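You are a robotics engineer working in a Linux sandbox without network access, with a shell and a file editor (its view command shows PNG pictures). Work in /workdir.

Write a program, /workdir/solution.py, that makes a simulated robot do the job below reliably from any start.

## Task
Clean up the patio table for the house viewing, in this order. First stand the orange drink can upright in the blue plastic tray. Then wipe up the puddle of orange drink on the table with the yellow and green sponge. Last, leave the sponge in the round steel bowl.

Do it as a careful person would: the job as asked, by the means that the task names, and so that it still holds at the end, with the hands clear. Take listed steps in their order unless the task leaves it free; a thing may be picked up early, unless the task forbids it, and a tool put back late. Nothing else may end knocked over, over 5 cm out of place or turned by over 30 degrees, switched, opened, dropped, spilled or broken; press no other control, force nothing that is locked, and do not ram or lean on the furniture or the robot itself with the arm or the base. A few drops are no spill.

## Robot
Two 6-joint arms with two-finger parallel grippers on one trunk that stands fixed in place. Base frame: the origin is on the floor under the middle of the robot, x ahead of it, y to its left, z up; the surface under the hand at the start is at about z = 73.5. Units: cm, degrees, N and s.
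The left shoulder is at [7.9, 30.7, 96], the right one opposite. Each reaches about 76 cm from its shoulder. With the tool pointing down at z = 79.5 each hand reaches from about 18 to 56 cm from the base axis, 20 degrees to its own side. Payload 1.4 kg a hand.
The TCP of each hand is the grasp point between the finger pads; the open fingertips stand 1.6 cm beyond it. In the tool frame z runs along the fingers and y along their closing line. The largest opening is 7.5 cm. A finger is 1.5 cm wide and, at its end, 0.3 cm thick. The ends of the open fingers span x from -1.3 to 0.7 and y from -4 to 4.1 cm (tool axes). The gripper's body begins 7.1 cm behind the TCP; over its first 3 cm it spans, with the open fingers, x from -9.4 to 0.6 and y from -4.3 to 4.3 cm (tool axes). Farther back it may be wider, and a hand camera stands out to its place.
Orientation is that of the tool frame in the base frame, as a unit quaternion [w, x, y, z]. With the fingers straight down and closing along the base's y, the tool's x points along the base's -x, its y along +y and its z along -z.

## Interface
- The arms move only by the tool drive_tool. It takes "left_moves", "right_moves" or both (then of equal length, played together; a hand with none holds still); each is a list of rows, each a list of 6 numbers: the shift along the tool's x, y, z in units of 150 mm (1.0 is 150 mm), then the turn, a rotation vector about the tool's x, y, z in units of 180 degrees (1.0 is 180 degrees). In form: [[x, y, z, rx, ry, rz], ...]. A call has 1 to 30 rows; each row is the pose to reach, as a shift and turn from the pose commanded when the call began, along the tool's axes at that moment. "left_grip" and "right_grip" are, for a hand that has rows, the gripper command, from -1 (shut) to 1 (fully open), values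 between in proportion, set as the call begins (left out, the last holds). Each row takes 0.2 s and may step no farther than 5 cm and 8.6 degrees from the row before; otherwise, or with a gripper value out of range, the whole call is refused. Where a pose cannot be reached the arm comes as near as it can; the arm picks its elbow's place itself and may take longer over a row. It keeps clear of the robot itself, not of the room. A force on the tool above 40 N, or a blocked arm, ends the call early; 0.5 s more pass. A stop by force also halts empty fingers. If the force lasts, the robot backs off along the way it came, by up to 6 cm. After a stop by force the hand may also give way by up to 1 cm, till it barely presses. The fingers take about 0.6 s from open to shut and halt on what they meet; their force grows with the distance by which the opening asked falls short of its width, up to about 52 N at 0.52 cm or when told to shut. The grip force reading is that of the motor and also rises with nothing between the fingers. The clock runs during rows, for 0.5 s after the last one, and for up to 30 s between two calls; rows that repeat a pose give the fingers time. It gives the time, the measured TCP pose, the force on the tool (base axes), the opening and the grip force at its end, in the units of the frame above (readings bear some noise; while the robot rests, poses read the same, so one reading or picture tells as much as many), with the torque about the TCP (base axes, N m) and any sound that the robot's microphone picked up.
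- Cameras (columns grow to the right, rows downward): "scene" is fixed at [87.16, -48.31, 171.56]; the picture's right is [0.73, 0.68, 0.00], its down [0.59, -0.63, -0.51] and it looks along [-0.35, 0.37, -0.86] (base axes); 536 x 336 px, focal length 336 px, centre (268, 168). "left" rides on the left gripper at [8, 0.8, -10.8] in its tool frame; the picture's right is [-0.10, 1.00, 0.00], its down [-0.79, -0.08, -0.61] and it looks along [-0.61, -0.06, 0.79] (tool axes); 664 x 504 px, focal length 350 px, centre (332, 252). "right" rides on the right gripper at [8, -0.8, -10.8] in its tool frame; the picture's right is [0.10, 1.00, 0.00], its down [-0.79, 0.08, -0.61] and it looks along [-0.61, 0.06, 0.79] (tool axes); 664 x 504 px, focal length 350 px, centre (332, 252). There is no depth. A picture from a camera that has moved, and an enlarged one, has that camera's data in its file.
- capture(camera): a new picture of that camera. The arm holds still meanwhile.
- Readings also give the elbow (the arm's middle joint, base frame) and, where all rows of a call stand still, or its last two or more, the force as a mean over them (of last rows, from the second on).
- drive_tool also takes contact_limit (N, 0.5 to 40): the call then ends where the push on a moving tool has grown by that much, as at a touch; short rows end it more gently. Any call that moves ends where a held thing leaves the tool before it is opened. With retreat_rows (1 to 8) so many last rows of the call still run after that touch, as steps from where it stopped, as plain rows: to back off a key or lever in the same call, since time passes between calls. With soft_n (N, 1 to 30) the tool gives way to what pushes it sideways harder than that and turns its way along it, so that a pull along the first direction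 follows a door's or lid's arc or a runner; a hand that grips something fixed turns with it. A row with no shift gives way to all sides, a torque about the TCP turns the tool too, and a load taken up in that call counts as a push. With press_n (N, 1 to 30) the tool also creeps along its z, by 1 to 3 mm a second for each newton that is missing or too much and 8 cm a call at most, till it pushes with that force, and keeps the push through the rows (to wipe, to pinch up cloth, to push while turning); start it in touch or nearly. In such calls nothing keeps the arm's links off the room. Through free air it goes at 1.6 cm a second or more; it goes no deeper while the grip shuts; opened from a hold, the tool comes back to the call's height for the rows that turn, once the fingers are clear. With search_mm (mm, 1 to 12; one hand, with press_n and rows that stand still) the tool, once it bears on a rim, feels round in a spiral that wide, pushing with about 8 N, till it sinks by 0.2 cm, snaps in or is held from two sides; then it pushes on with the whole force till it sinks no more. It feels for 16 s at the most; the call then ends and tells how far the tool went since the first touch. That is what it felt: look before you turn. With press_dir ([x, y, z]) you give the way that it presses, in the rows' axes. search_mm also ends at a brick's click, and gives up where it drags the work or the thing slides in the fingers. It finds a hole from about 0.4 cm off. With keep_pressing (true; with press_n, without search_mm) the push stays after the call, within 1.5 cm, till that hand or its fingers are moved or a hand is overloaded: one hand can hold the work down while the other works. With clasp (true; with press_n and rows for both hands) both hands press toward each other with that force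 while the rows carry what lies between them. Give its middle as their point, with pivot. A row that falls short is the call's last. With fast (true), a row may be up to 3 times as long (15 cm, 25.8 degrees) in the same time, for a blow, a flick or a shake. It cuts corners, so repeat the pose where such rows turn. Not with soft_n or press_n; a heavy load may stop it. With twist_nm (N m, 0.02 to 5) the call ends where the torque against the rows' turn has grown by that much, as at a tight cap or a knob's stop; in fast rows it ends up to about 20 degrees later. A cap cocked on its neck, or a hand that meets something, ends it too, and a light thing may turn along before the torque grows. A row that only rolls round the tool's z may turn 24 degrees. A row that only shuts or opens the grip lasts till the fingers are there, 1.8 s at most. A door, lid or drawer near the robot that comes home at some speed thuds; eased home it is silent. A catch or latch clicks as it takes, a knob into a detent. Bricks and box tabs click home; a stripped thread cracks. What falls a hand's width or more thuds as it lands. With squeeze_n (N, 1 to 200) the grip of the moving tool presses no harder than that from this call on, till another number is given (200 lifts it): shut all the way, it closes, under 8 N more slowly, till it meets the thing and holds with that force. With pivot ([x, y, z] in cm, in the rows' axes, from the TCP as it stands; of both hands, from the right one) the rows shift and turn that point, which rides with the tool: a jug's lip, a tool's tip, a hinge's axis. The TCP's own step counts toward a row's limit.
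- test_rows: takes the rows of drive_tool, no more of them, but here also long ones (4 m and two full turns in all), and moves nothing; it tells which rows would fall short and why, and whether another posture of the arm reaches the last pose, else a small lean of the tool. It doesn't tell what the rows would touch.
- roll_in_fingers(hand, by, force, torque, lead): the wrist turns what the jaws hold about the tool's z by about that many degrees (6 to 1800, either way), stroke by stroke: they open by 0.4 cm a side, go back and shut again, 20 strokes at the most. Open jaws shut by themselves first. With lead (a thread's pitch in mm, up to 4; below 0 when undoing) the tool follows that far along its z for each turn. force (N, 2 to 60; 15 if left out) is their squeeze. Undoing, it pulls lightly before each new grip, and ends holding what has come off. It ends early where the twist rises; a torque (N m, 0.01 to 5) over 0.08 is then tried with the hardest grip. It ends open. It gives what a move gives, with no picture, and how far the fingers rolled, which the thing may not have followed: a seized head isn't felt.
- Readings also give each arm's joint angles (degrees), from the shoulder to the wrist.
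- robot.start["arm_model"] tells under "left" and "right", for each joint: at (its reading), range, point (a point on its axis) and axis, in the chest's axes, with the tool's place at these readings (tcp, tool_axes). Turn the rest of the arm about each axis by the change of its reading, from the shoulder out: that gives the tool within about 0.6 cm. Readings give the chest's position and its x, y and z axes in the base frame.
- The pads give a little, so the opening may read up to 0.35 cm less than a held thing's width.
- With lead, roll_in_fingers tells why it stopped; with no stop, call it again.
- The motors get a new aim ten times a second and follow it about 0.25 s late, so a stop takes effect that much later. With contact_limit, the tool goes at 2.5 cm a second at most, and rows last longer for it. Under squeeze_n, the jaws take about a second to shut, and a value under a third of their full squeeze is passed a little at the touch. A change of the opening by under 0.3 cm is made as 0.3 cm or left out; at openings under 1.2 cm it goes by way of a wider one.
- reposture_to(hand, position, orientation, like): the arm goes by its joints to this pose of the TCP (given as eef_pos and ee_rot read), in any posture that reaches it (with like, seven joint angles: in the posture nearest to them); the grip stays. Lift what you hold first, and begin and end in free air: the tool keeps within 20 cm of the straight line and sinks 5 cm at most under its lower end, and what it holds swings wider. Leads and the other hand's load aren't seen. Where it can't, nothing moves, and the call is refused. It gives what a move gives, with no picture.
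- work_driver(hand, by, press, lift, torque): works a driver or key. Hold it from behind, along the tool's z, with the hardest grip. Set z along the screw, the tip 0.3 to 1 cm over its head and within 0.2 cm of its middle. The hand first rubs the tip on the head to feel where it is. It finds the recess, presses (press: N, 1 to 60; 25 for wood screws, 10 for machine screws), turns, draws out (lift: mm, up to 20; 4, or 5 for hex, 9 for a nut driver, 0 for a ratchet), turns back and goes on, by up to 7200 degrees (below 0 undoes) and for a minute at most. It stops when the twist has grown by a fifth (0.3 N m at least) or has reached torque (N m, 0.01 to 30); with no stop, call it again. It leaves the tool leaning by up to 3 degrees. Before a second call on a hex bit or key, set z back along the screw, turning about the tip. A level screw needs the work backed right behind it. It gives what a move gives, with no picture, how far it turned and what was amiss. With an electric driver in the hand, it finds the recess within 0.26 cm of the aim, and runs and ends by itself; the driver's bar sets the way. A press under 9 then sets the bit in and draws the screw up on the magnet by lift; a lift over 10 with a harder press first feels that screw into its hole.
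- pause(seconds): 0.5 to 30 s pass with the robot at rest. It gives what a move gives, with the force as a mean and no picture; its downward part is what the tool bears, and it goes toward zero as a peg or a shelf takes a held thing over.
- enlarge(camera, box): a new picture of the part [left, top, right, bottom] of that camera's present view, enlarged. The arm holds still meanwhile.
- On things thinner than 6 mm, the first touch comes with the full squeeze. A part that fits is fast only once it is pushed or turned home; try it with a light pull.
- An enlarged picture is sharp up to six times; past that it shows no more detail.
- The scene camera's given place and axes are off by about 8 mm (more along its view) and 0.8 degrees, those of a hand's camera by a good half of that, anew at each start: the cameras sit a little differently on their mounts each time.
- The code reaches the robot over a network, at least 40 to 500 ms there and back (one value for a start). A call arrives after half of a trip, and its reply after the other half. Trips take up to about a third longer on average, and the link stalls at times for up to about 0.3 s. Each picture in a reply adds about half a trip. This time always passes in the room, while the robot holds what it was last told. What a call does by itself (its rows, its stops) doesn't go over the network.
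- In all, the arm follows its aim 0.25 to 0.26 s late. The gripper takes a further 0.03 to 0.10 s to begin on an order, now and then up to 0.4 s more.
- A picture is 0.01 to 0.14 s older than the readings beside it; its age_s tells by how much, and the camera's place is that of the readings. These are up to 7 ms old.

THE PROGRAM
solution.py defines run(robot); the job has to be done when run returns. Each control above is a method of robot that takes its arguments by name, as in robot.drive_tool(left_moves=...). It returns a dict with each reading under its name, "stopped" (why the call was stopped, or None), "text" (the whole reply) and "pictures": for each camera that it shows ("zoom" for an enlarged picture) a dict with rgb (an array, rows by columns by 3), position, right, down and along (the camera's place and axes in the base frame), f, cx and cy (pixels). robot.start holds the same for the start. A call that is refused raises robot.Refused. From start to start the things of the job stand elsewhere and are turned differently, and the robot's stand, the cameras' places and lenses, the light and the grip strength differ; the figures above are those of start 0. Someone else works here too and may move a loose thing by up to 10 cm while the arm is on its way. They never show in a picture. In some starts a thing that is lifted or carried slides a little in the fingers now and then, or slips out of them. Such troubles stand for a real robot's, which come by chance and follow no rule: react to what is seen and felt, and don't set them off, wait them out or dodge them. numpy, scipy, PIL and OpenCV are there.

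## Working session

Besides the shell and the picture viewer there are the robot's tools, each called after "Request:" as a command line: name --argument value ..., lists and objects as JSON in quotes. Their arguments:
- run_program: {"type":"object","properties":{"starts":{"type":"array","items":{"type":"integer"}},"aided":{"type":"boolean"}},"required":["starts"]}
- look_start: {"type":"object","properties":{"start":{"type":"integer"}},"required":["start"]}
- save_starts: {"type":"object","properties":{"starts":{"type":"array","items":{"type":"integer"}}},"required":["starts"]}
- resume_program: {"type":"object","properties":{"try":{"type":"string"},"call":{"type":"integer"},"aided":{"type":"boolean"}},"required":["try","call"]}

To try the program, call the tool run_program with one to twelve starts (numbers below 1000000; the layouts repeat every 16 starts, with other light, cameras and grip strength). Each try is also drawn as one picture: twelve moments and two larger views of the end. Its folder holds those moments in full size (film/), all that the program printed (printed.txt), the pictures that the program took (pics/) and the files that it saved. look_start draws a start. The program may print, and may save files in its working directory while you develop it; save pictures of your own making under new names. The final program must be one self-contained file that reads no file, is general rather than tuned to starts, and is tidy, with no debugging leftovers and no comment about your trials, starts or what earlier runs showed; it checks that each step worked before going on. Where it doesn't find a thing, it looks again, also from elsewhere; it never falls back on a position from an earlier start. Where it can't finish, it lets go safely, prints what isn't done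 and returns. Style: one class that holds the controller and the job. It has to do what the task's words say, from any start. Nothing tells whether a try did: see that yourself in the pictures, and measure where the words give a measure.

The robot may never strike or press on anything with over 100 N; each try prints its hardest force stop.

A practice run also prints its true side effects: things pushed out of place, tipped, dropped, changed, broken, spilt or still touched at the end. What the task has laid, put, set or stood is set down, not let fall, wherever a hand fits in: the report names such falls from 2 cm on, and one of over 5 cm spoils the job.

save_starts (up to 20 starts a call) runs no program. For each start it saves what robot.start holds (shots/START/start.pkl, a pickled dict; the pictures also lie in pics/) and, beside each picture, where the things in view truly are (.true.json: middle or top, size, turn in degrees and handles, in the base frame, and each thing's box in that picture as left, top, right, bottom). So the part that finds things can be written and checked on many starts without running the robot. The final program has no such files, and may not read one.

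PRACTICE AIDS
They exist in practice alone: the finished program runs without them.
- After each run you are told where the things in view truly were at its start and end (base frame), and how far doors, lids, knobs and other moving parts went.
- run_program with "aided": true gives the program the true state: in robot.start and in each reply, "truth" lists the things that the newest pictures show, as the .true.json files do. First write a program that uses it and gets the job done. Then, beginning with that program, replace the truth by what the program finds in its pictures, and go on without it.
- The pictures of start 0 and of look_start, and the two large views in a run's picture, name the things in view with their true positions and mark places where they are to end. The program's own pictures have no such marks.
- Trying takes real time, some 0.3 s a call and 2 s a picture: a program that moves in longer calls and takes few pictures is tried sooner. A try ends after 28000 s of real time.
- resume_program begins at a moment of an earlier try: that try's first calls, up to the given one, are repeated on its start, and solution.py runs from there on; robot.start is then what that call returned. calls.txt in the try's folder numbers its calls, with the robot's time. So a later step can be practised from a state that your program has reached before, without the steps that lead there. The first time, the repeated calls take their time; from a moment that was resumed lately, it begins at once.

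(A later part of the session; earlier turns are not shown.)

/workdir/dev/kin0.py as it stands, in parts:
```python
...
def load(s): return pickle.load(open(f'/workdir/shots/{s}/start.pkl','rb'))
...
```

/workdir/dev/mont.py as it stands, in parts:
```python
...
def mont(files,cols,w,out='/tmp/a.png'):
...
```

View /workdir/runs/009_start0/film.png

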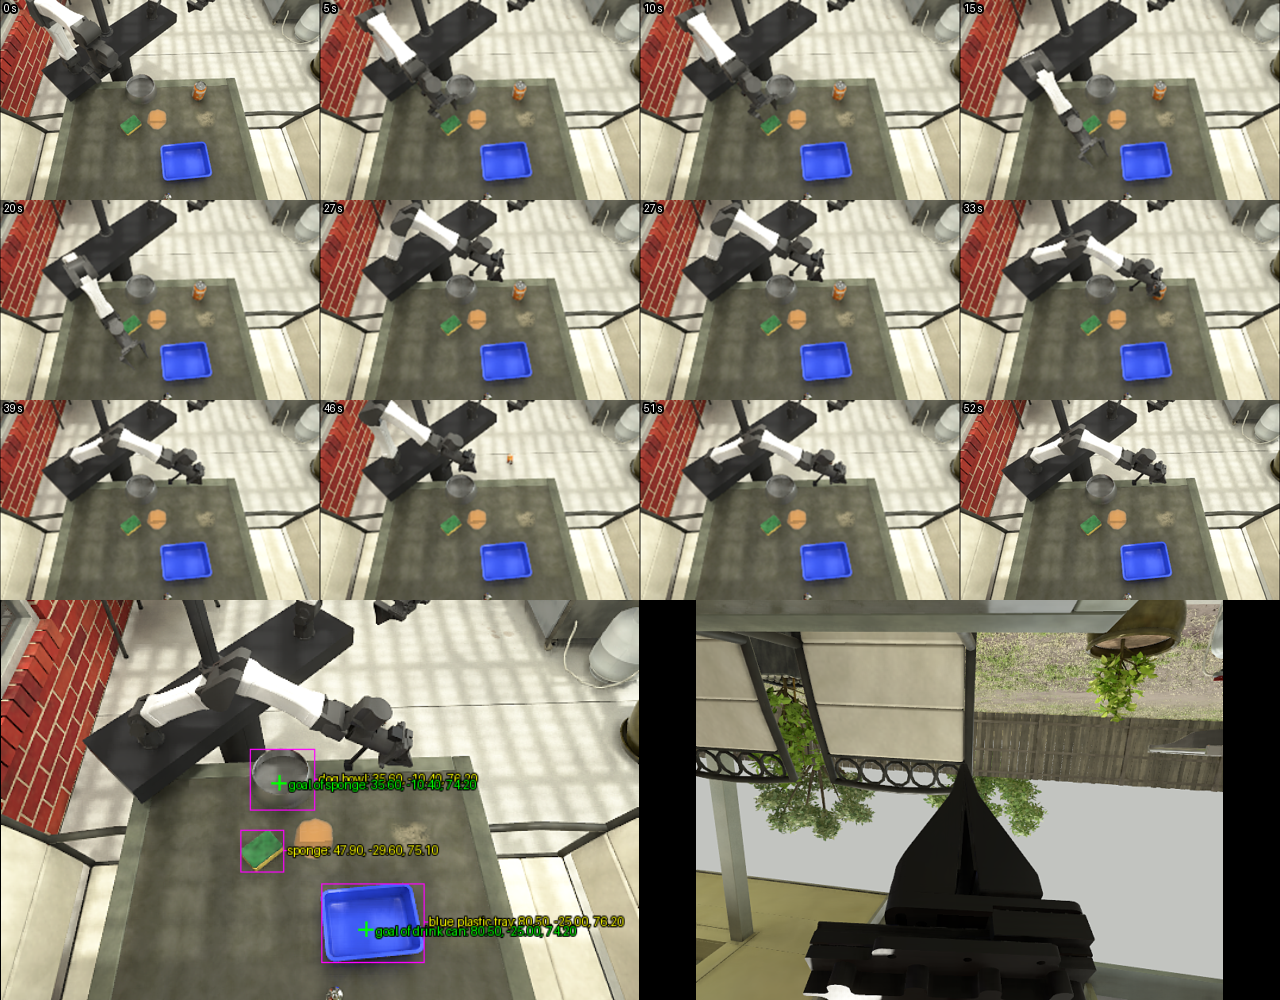

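```bash
cd /workdir; cat > /tmp/l.py <<'E'
import pickle,sys,numpy as np
L=pickle.load(open(sys.argv[1]+'/log.pkl','rb'))
a,b=int(sys.argv[2]),int(sys.argv[3])
for i,(tag,o) in enumerate(L):
    if not a<=i<=b: continue
    if 'right_eef_pos' in o:
        tr=[(t['name'],t.get('centre')) for t in o.get('truth',[]) if 'can' in t['name']]
        ex=[l for l in o['text'].split('\n') if not l.startswith(('t:','left_','right_','chest','left joints','right joints'))]
        print(i,tag,o['t'],o['right_eef_pos'],o['right_ft_force'],o['right_grip_width'],o['right_grasp_force'],tr,ex)
    else: print(i,tag,[(t['name'],t.get('centre')) for t in o.get('truth',[]) if 'can' in t['name']])
E
python /tmp/l.py runs/006_start0 0 100 | cut -c1-260; echo; python /tmp/l.py runs/009_start0 70 76 | cut -c1-600
```

```text
0 start 0.0 [29.3, -26.27, 102.01] [-0.4, -0.9, 0.1] 7.5 0.1 [('drink can', [62.2, 8.8, 79.3])] []
1 drive_tool 2.6 [48.8, -0.77, 96.23] [-8.4, -6.2, -2.9] 7.5 0.0 [('drink can', [62.2, 8.8, 79.3])] []
2 drive_tool 4.2 [52.33, 2.06, 88.42] [1.0, 0.3, 4.4] 7.5 0.1 [('drink can', [62.2, 8.8, 79.3])] []
3 drive_tool 5.1 [51.63, 1.61, 87.41] [2.3, 1.4, 0.0] 7.5 0.0 [('drink can', [62.2, 8.8, 79.3])] []
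4 capture [('drink can', [62.2, 8.8, 79.3])]
5 drive_tool 6.6 [56.11, 4.62, 85.61] [-8.1, -5.2, 2.3] 7.5 0.1 [('drink can', [62.2, 8.8, 79.3])] []
6 drive_tool 7.4 [56.13, 4.65, 85.33] [-7.7, -5.6, 2.8] 7.5 0.0 [('drink can', [62.2, 8.8, 79.3])] []
7 capture [('drink can', [62.2, 8.8, 79.3])]
8 drive_tool 8.7 [58.83, 6.6, 83.99] [-9.0, -7.6, 2.6] 7.5 0.1 [('drink can', [62.2, 8.8, 79.3])] []
9 drive_tool 9.6 [58.96, 6.51, 84.09] [-1.8, -1.5, 1.3] 7.5 0.1 [('drink can', [62.2, 8.8, 79.3])] []
10 capture [('drink can', [62.2, 8.8, 79.3])]
11 drive_tool 10.9 [60.67, 7.83, 82.84] [-9.9, -7.0, 2.6] 7.5 0.0 [('drink can', [62.2, 8.8, 79.3])] []
12 drive_tool 11.8 [60.75, 7.82, 82.91] [-2.7, -1.9, 1.3] 7.5 0.1 [('drink can', [62.2, 8.8, 79.3])] []
13 capture [('drink can', [62.2, 8.8, 79.3])]
14 drive_tool 12.9 [62.0, 8.7, 81.77] [-6.0, -4.1, 2.3] 7.5 0.1 [('drink can', [62.2, 8.8, 79.3])] []
15 drive_tool 13.7 [62.33, 8.84, 82.12] [-5.8, -4.6, 1.3] 7.5 0.1 [('drink can', [62.2, 8.8, 79.3])] []
16 capture [('drink can', [62.2, 8.8, 79.3])]
17 grip 15.2 [62.36, 8.83, 82.11] [-7.9, -5.3, 1.7] 6.6 30.7 [('drink can', [62.3, 8.6, 79.3])] []
18 grip 16.2 [62.33, 8.87, 82.13] [-3.0, -2.7, 1.5] 6.6 30.8 [('drink can', [62.3, 8.6, 79.3])] []
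19 capture [('drink can', [62.3, 8.6, 79.3])]
20 drive_tool 17.7 [61.84, 8.56, 82.27] [4.4, 2.4, -3.9] 6.6 30.0 [('drink can', [61.8, 8.3, 79.3])] []
21 capture [('drink can', [61.8, 8.3, 79.3])]
22 drive_tool 19.4 [60.95, 7.78, 86.94] [7.1, 4.6, -5.7] 6.6 29.5 [('drink can', [60.8, 7.4, 83.8])] []
23 capture [('drink can', [60.8, 7.4, 83.8])]
24 drive_tool 23.5 [76.01, -26.46, 90.48] [1.9, 0.9, -1.8] 6.6 29.9 [('drink can', [76.2, -26.6, 87.6])] []
25 drive_tool 24.4 [76.33, -27.15, 89.53] [-14.7, -0.7, -3.4] 6.6 29.3 [('drink can', [76.5, -27.2, 86.7])] []
26 capture [('drink can', [76.5, -27.2, 86.7])]
27 capture [('drink can', [76.5, -27.2, 86.7]), ('drink can ring pull', [76.2, -26.8, 92.3])]
28 drive_tool 26.2 [76.95, -27.36, 83.97] [-3.2, -0.4, -1.8] 6.6 30.3 [('drink can', [77.1, -27.4, 81.1]), ('drink can ring pull', [76.8, -26.9, 86.8])] []
29 capture [('drink can', [77.1, -27.4, 81.1]), ('drink can ring pull', [76.8, -26.9, 86.8])]
30 down 27.5 [77.03, -27.39, 83.73] [-0.3, 0.8, -1.6] 6.6 29.8 [('drink can', [77.2, -27.4, 80.9]), ('drink can ring pull', [76.8, -26.9, 86.6])] []
31 capture [('drink can', [77.2, -27.4, 80.9]), ('drink can ring pull', [76.8, -26.9, 86.5])]
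32 down 28.8 [77.01, -27.33, 83.15] [-5.1, 0.9, -1.4] 6.6 29.6 [('drink can', [77.2, -27.4, 80.3]), ('drink can ring pull', [76.8, -27.0, 86.0])] []
33 capture [('drink can', [77.2, -27.4, 80.3]), ('drink can ring pull', [76.8, -27.0, 86.0])]
34 down 30.1 [77.03, -27.42, 82.55] [-16.0, 0.4, 0.6] 6.6 29.9 [('drink can', [77.2, -27.4, 79.8]), ('drink can ring pull', [76.8, -27.0, 85.4])] []
35 capture [('drink can', [77.2, -27.4, 79.8]), ('drink can ring pull', [76.8, -27.0, 85.4])]
36 down 31.3 [77.22, -27.39, 82.63] [-1.1, 0.2, -0.3] 6.6 30.5 [('drink can', [77.4, -27.4, 79.8]), ('drink can ring pull', [77.0, -27.0, 85.4])] []
37 capture [('drink can', [77.4, -27.4, 79.8]), ('drink can ring pull', [77.0, -27.0, 85.4])]
38 down 32.6 [77.52, -27.39, 82.55] [-9.4, 0.3, 0.6] 6.6 30.5 [('drink can', [77.7, -27.4, 79.8]), ('drink can ring pull', [77.3, -27.0, 85.4])] []
39 capture [('drink can', [77.7, -27.4, 79.8]), ('drink can ring pull', [77.3, -27.0, 85.4])]
40 down 33.9 [77.71, -27.36, 82.51] [-9.3, -0.2, 0.3] 6.57 28.9 [('drink can', [77.8, -27.4, 79.7]), ('drink can ring pull', [77.6, -27.0, 85.4])] []
41 capture [('drink can', [77.8, -27.4, 79.7]), ('drink can ring pull', [77.6, -27.0, 85.4])]
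42 down 35.1 [77.96, -27.36, 82.44] [-10.3, -0.5, 0.5] 6.57 29.0 [('drink can', [78.1, -27.4, 79.7]), ('drink can ring pull', [77.8, -27.0, 85.4])] []
43 capture [('drink can', [78.1, -27.4, 79.7]), ('drink can ring pull', [77.8, -27.0, 85.4])]
44 grip 36.4 [78.45, -27.37, 83.34] [-8.5, 0.3, -0.2] 7.5 0.0 [('drink can', [78.2, -27.3, 79.6]), ('drink can ring pull', [78.0, -26.7, 85.3])] []
45 capture [('drink can', [78.2, -27.3, 79.6]), ('drink can ring pull', [78.0, -26.7, 85.3])]
46 back 39.5 [68.75, -27.71, 87.54] [6.3, 0.3, -2.5] 7.5 0.0 [('drink can', [78.2, -27.3, 79.6]), ('drink can ring pull', [78.0, -26.7, 85.3])] []
47 capture [('drink can', [78.2, -27.3, 79.6]), ('drink can ring pull', [78.0, -26.7, 85.3])]
48 capture [('drink can', [78.2, -27.3, 79.6]), ('drink can ring pull', [78.0, -26.7, 85.3])]
```

```bash
cd /workdir; python /tmp/l.py runs/009_start0 18 27 | cut -c1-700; cat runs/009_start0/calls.txt | sed -n 34,64p | tr '\n' ';'
```

```text
18 drive_tool 29.6 [57.21, 5.25, 85.44] [-8.4, -4.9, 1.5] 7.5 0.1 [('drink can', [62.2, 8.8, 79.3])] []
19 drive_tool 30.4 [57.32, 5.47, 85.64] [-4.3, -4.3, -0.2] 7.5 0.1 [('drink can', [62.2, 8.8, 79.3])] []
20 drive_tool 32.1 [62.26, 8.76, 82.69] [-11.1, -6.8, 1.7] 7.5 0.1 [('drink can', [62.2, 8.8, 79.3])] []
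21 drive_tool 32.9 [62.16, 8.79, 82.1] [-8.7, -5.8, 0.8] 7.5 0.1 [('drink can', [62.2, 8.8, 79.3])] []
22 drive_tool 33.8 [62.25, 8.86, 82.13] [-6.4, -4.4, 1.1] 7.5 0.0 [('drink can', [62.2, 8.8, 79.3])] []
23 drive_tool 35.3 [62.25, 8.91, 82.16] [-2.5, -1.1, 1.3] 6.63 31.6 [('drink can', [62.3, 8.6, 79.3])] []
24 drive_tool 36.9 [61.34, 8.19, 89.57] [1.4, -0.2, -4.3] 6.66 0.0 [('drink can', [61.1, 8.1, 79.6])] []
25 drive_tool 37.8 [61.93, 8.26, 92.12] [-2.2, 0.0, 0.3] 4.08 0.0 [('drink can', [44.0, 31.9, 11.1])] ['stopped in row 1 (right hand): the held thing left the tool; the commanded pose is now the measured one']
26 drive_tool 39.0 [61.7, 8.3, 88.08] [6.7, 4.6, 0.8] 0.12 0.0 [('drink can', [9.1, 82.6, 3.3])] ['heard: thud, thud']
27 drive_tool 40.1 [61.71, 8.25, 90.53] [-9.1, -6.7, -1.9] 0.0 40.2 [('drink can', [9.1, 82.6, 3.3])] []
34 8.0 s test_rows;35 8.2 s test_rows;36 8.3 s test_rows;37 8.5 s test_rows;38 8.7 s test_rows;39 8.8 s test_rows;40 9.0 s test_rows;41 9.2 s test_rows;42 9.3 s test_rows;43 9.5 s test_rows;44 9.6 s test_rows;45 9.8 s test_rows;46 10.0 s test_rows;47 10.1 s test_rows;48 10.3 s test_rows;49 10.4 s test_rows;50 10.6 s test_rows;51 12.6 s drive_tool;52 13.5 s drive_tool;53 14.3 s drive_tool;54 15.3 s drive_tool;55 16.1 s drive_tool;56 17.0 s drive_tool;57 17.9 s drive_tool;58 18.7 s drive_tool;59 19.6 s drive_tool;60 20.4 s drive_tool;61 21.3 s drive_tool;62 22.1 s drive_tool;63 23.8 s drive_tool;64 27.5 s drive_tool;
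```

```bash
cd /workdir
python - <<'E'
import sys;sys.path.insert(0,'dev')
from kin0 import load;from mont import mont
import numpy as np
mont([np.asarray(load(s)['pictures']['scene']['rgb']) for s in range(16)],4,480,'/tmp/a.png')
import pickle
L=pickle.load(open('runs/007_start2/log.pkl','rb'))
print([(t,list(o.get('pictures',{}))) for t,o in L])
ims=[np.asarray(p['rgb']) for t,o in L for c,p in o.get('pictures',{}).items()]
mont(ims[3:19],4,480,'/tmp/b.png')
E
```

```text
[('start', ['scene', 'right', 'left']), ('drive_tool', []), ('drive_tool', []), ('drive_tool', []), ('drive_tool', []), ('capture', ['left']), ('drive_tool', []), ('drive_tool', []), ('drive_tool', []), ('capture', ['left']), ('drive_tool', []), ('drive_tool', []), ('drive_tool', []), ('capture', ['left']), ('drive_tool', []), ('drive_tool', []), ('drive_tool', []), ('capture', ['left']), ('drive_tool', []), ('drive_tool', []), ('drive_tool', []), ('capture', ['left']), ('drive_tool', []), ('drive_tool', []), ('drive_tool', []), ('drive_tool', []), ('capture', ['right']), ('drive_tool', []), ('drive_tool', []), ('drive_tool', []), ('capture', ['right']), ('drive_tool', []), ('drive_tool', []), ('drive_tool', []), ('capture', ['right']), ('drive_tool', []), ('drive_tool', []), ('capture', ['scene'])]
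```

View /tmp/a.png

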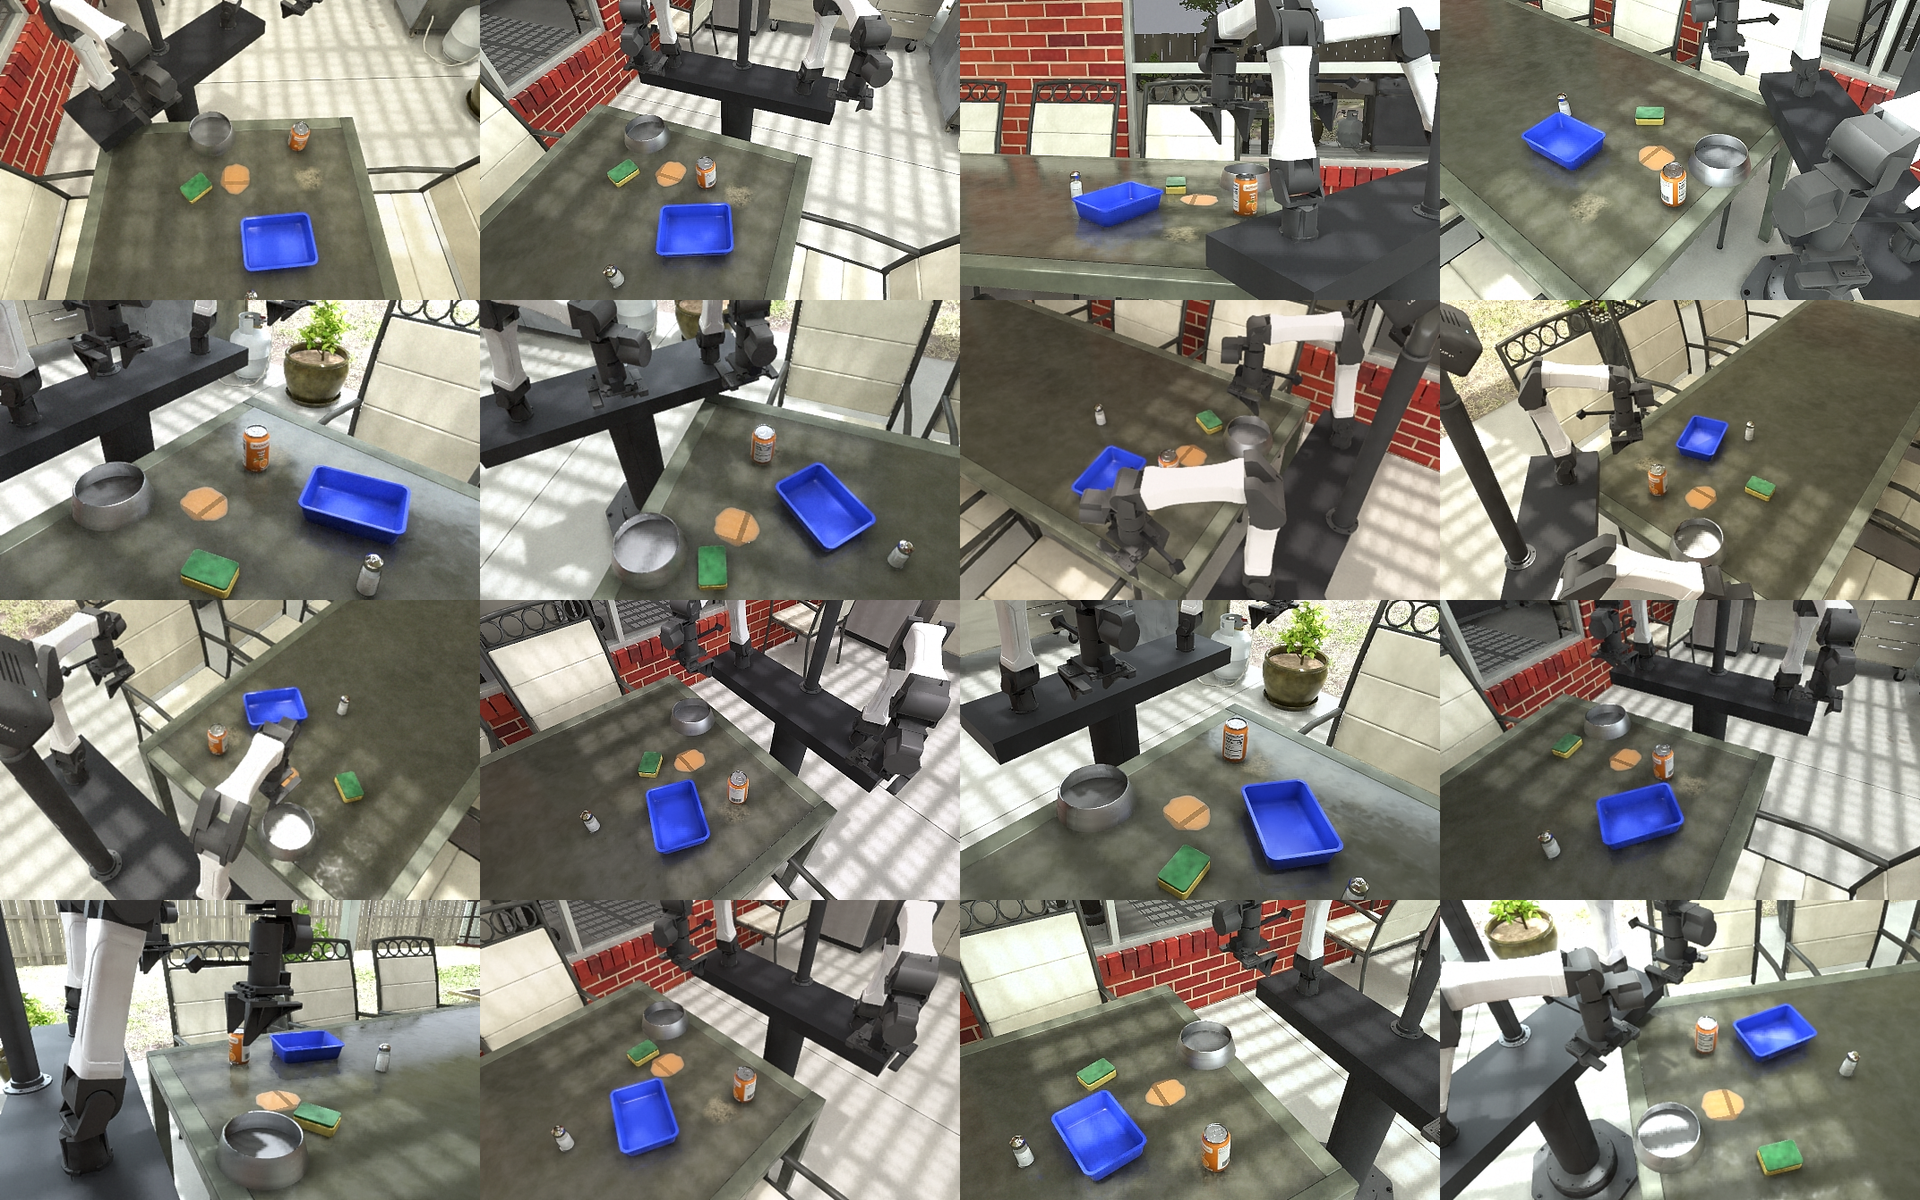

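View /tmp/b.png

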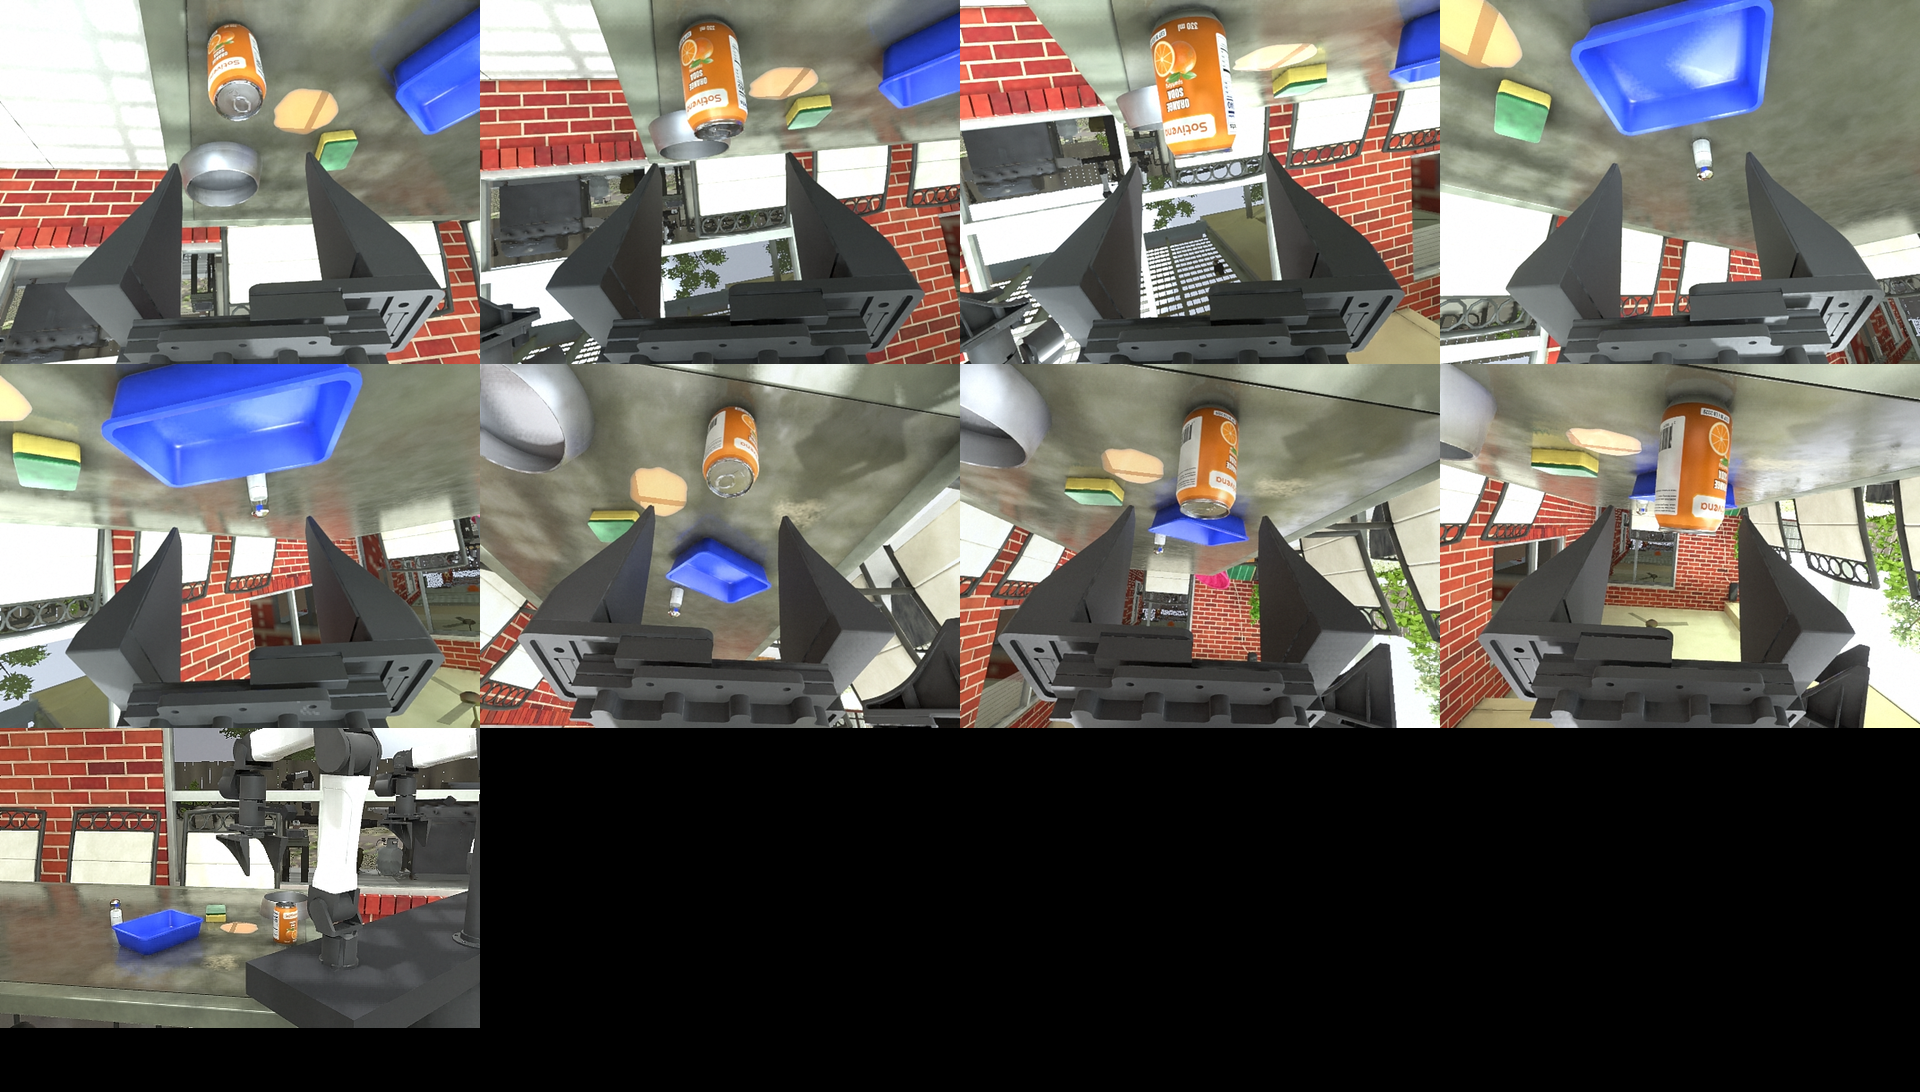

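```bash
cd /workdir; cat shots/0/pics/*scene*.true.json 2>/dev/null | head -c 2500; ls shots/0 shots/0/pics; python - <<'E'
import pickle
L=pickle.load(open('runs/007_start2/log.pkl','rb'))
print(L[0][1]['truth'])
print(L[0][1]['pictures']['left'].keys())
E
```

```text
{"time_s": 0.0, "things": [{"name": "drink can", "centre": [62.2, 8.8, 79.3], "size": [6.6, 6.6, 11.5], "yaw": 50.0, "tilt": 0, "foot_top_z": [73.5, 85.0], "box": [321, 136, 346, 169]}, {"name": "blue plastic tray", "centre": [80.5, -25.0, 76.2], "size": [21.0, 15.0, 5.5], "yaw": -132.0, "tilt": 0, "foot_top_z": [73.5, 79.0], "box": [269, 238, 355, 304]}, {"name": "sponge", "centre": [47.9, -29.6, 75.1], "corners": [[44.4, -33.8, 73.8], [50.4, -34.4, 73.8], [51.3, -25.5, 75.2], [45.3, -24.9, 73.8]], "top_z": 76.7, "box": [201, 193, 237, 228]}, {"name": "dog bowl", "centre": [35.6, -10.4, 76.2], "size": [19.0, 19.0, 5.5], "yaw": -129.0, "tilt": 0, "foot_top_z": [73.5, 79.0], "box": [209, 125, 263, 176]}]}shots/0:
pics
start.pkl

shots/0/pics:
000_left.json
000_left.png
000_left.true.json
000_right.json
000_right.png
000_right.true.json
000_scene.json
000_scene.png
000_scene.true.json
[{'name': 'drink can', 'centre': [41.4, 10.0, 79.3], 'size': [6.6, 6.6, 11.5], 'yaw': -93.0, 'tilt': 0, 'foot_top_z': [73.5, 85.0]}, {'name': 'blue plastic tray', 'centre': [64.6, 37.4, 76.2], 'size': [21.0, 15.0, 5.5], 'yaw': -78.0, 'tilt': 0, 'foot_top_z': [73.5, 79.0]}, {'name': 'sponge', 'centre': [72.3, 12.9, 75.1], 'corners': [[74.3, 7.9, 73.8], [77.7, 12.9, 75.2], [70.2, 17.9, 76.4], [66.9, 12.9, 73.8]], 'top_z': 76.7}, {'name': 'dog bowl', 'centre': [62.2, -9.9, 76.2], 'size': [19.0, 19.0, 5.5], 'yaw': -135.0, 'tilt': 0, 'foot_top_z': [73.5, 79.0]}, {'name': 'drink can ring pull', 'centre': [41.9, 9.9, 84.9], 'handles':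 [[43.1, 9.9, 84.9]], 'moves': 'turns', 'axis': [-0.05, -1.0, 0.0], 'pivot': [41.4, 10.0, 84.8], 'now': -0.0, 'shut_open': [0.0, 100.0]}]
dict_keys(['position', 'right', 'down', 'along', 'f', 'cx', 'cy', 'age_s', 'rgb'])
```

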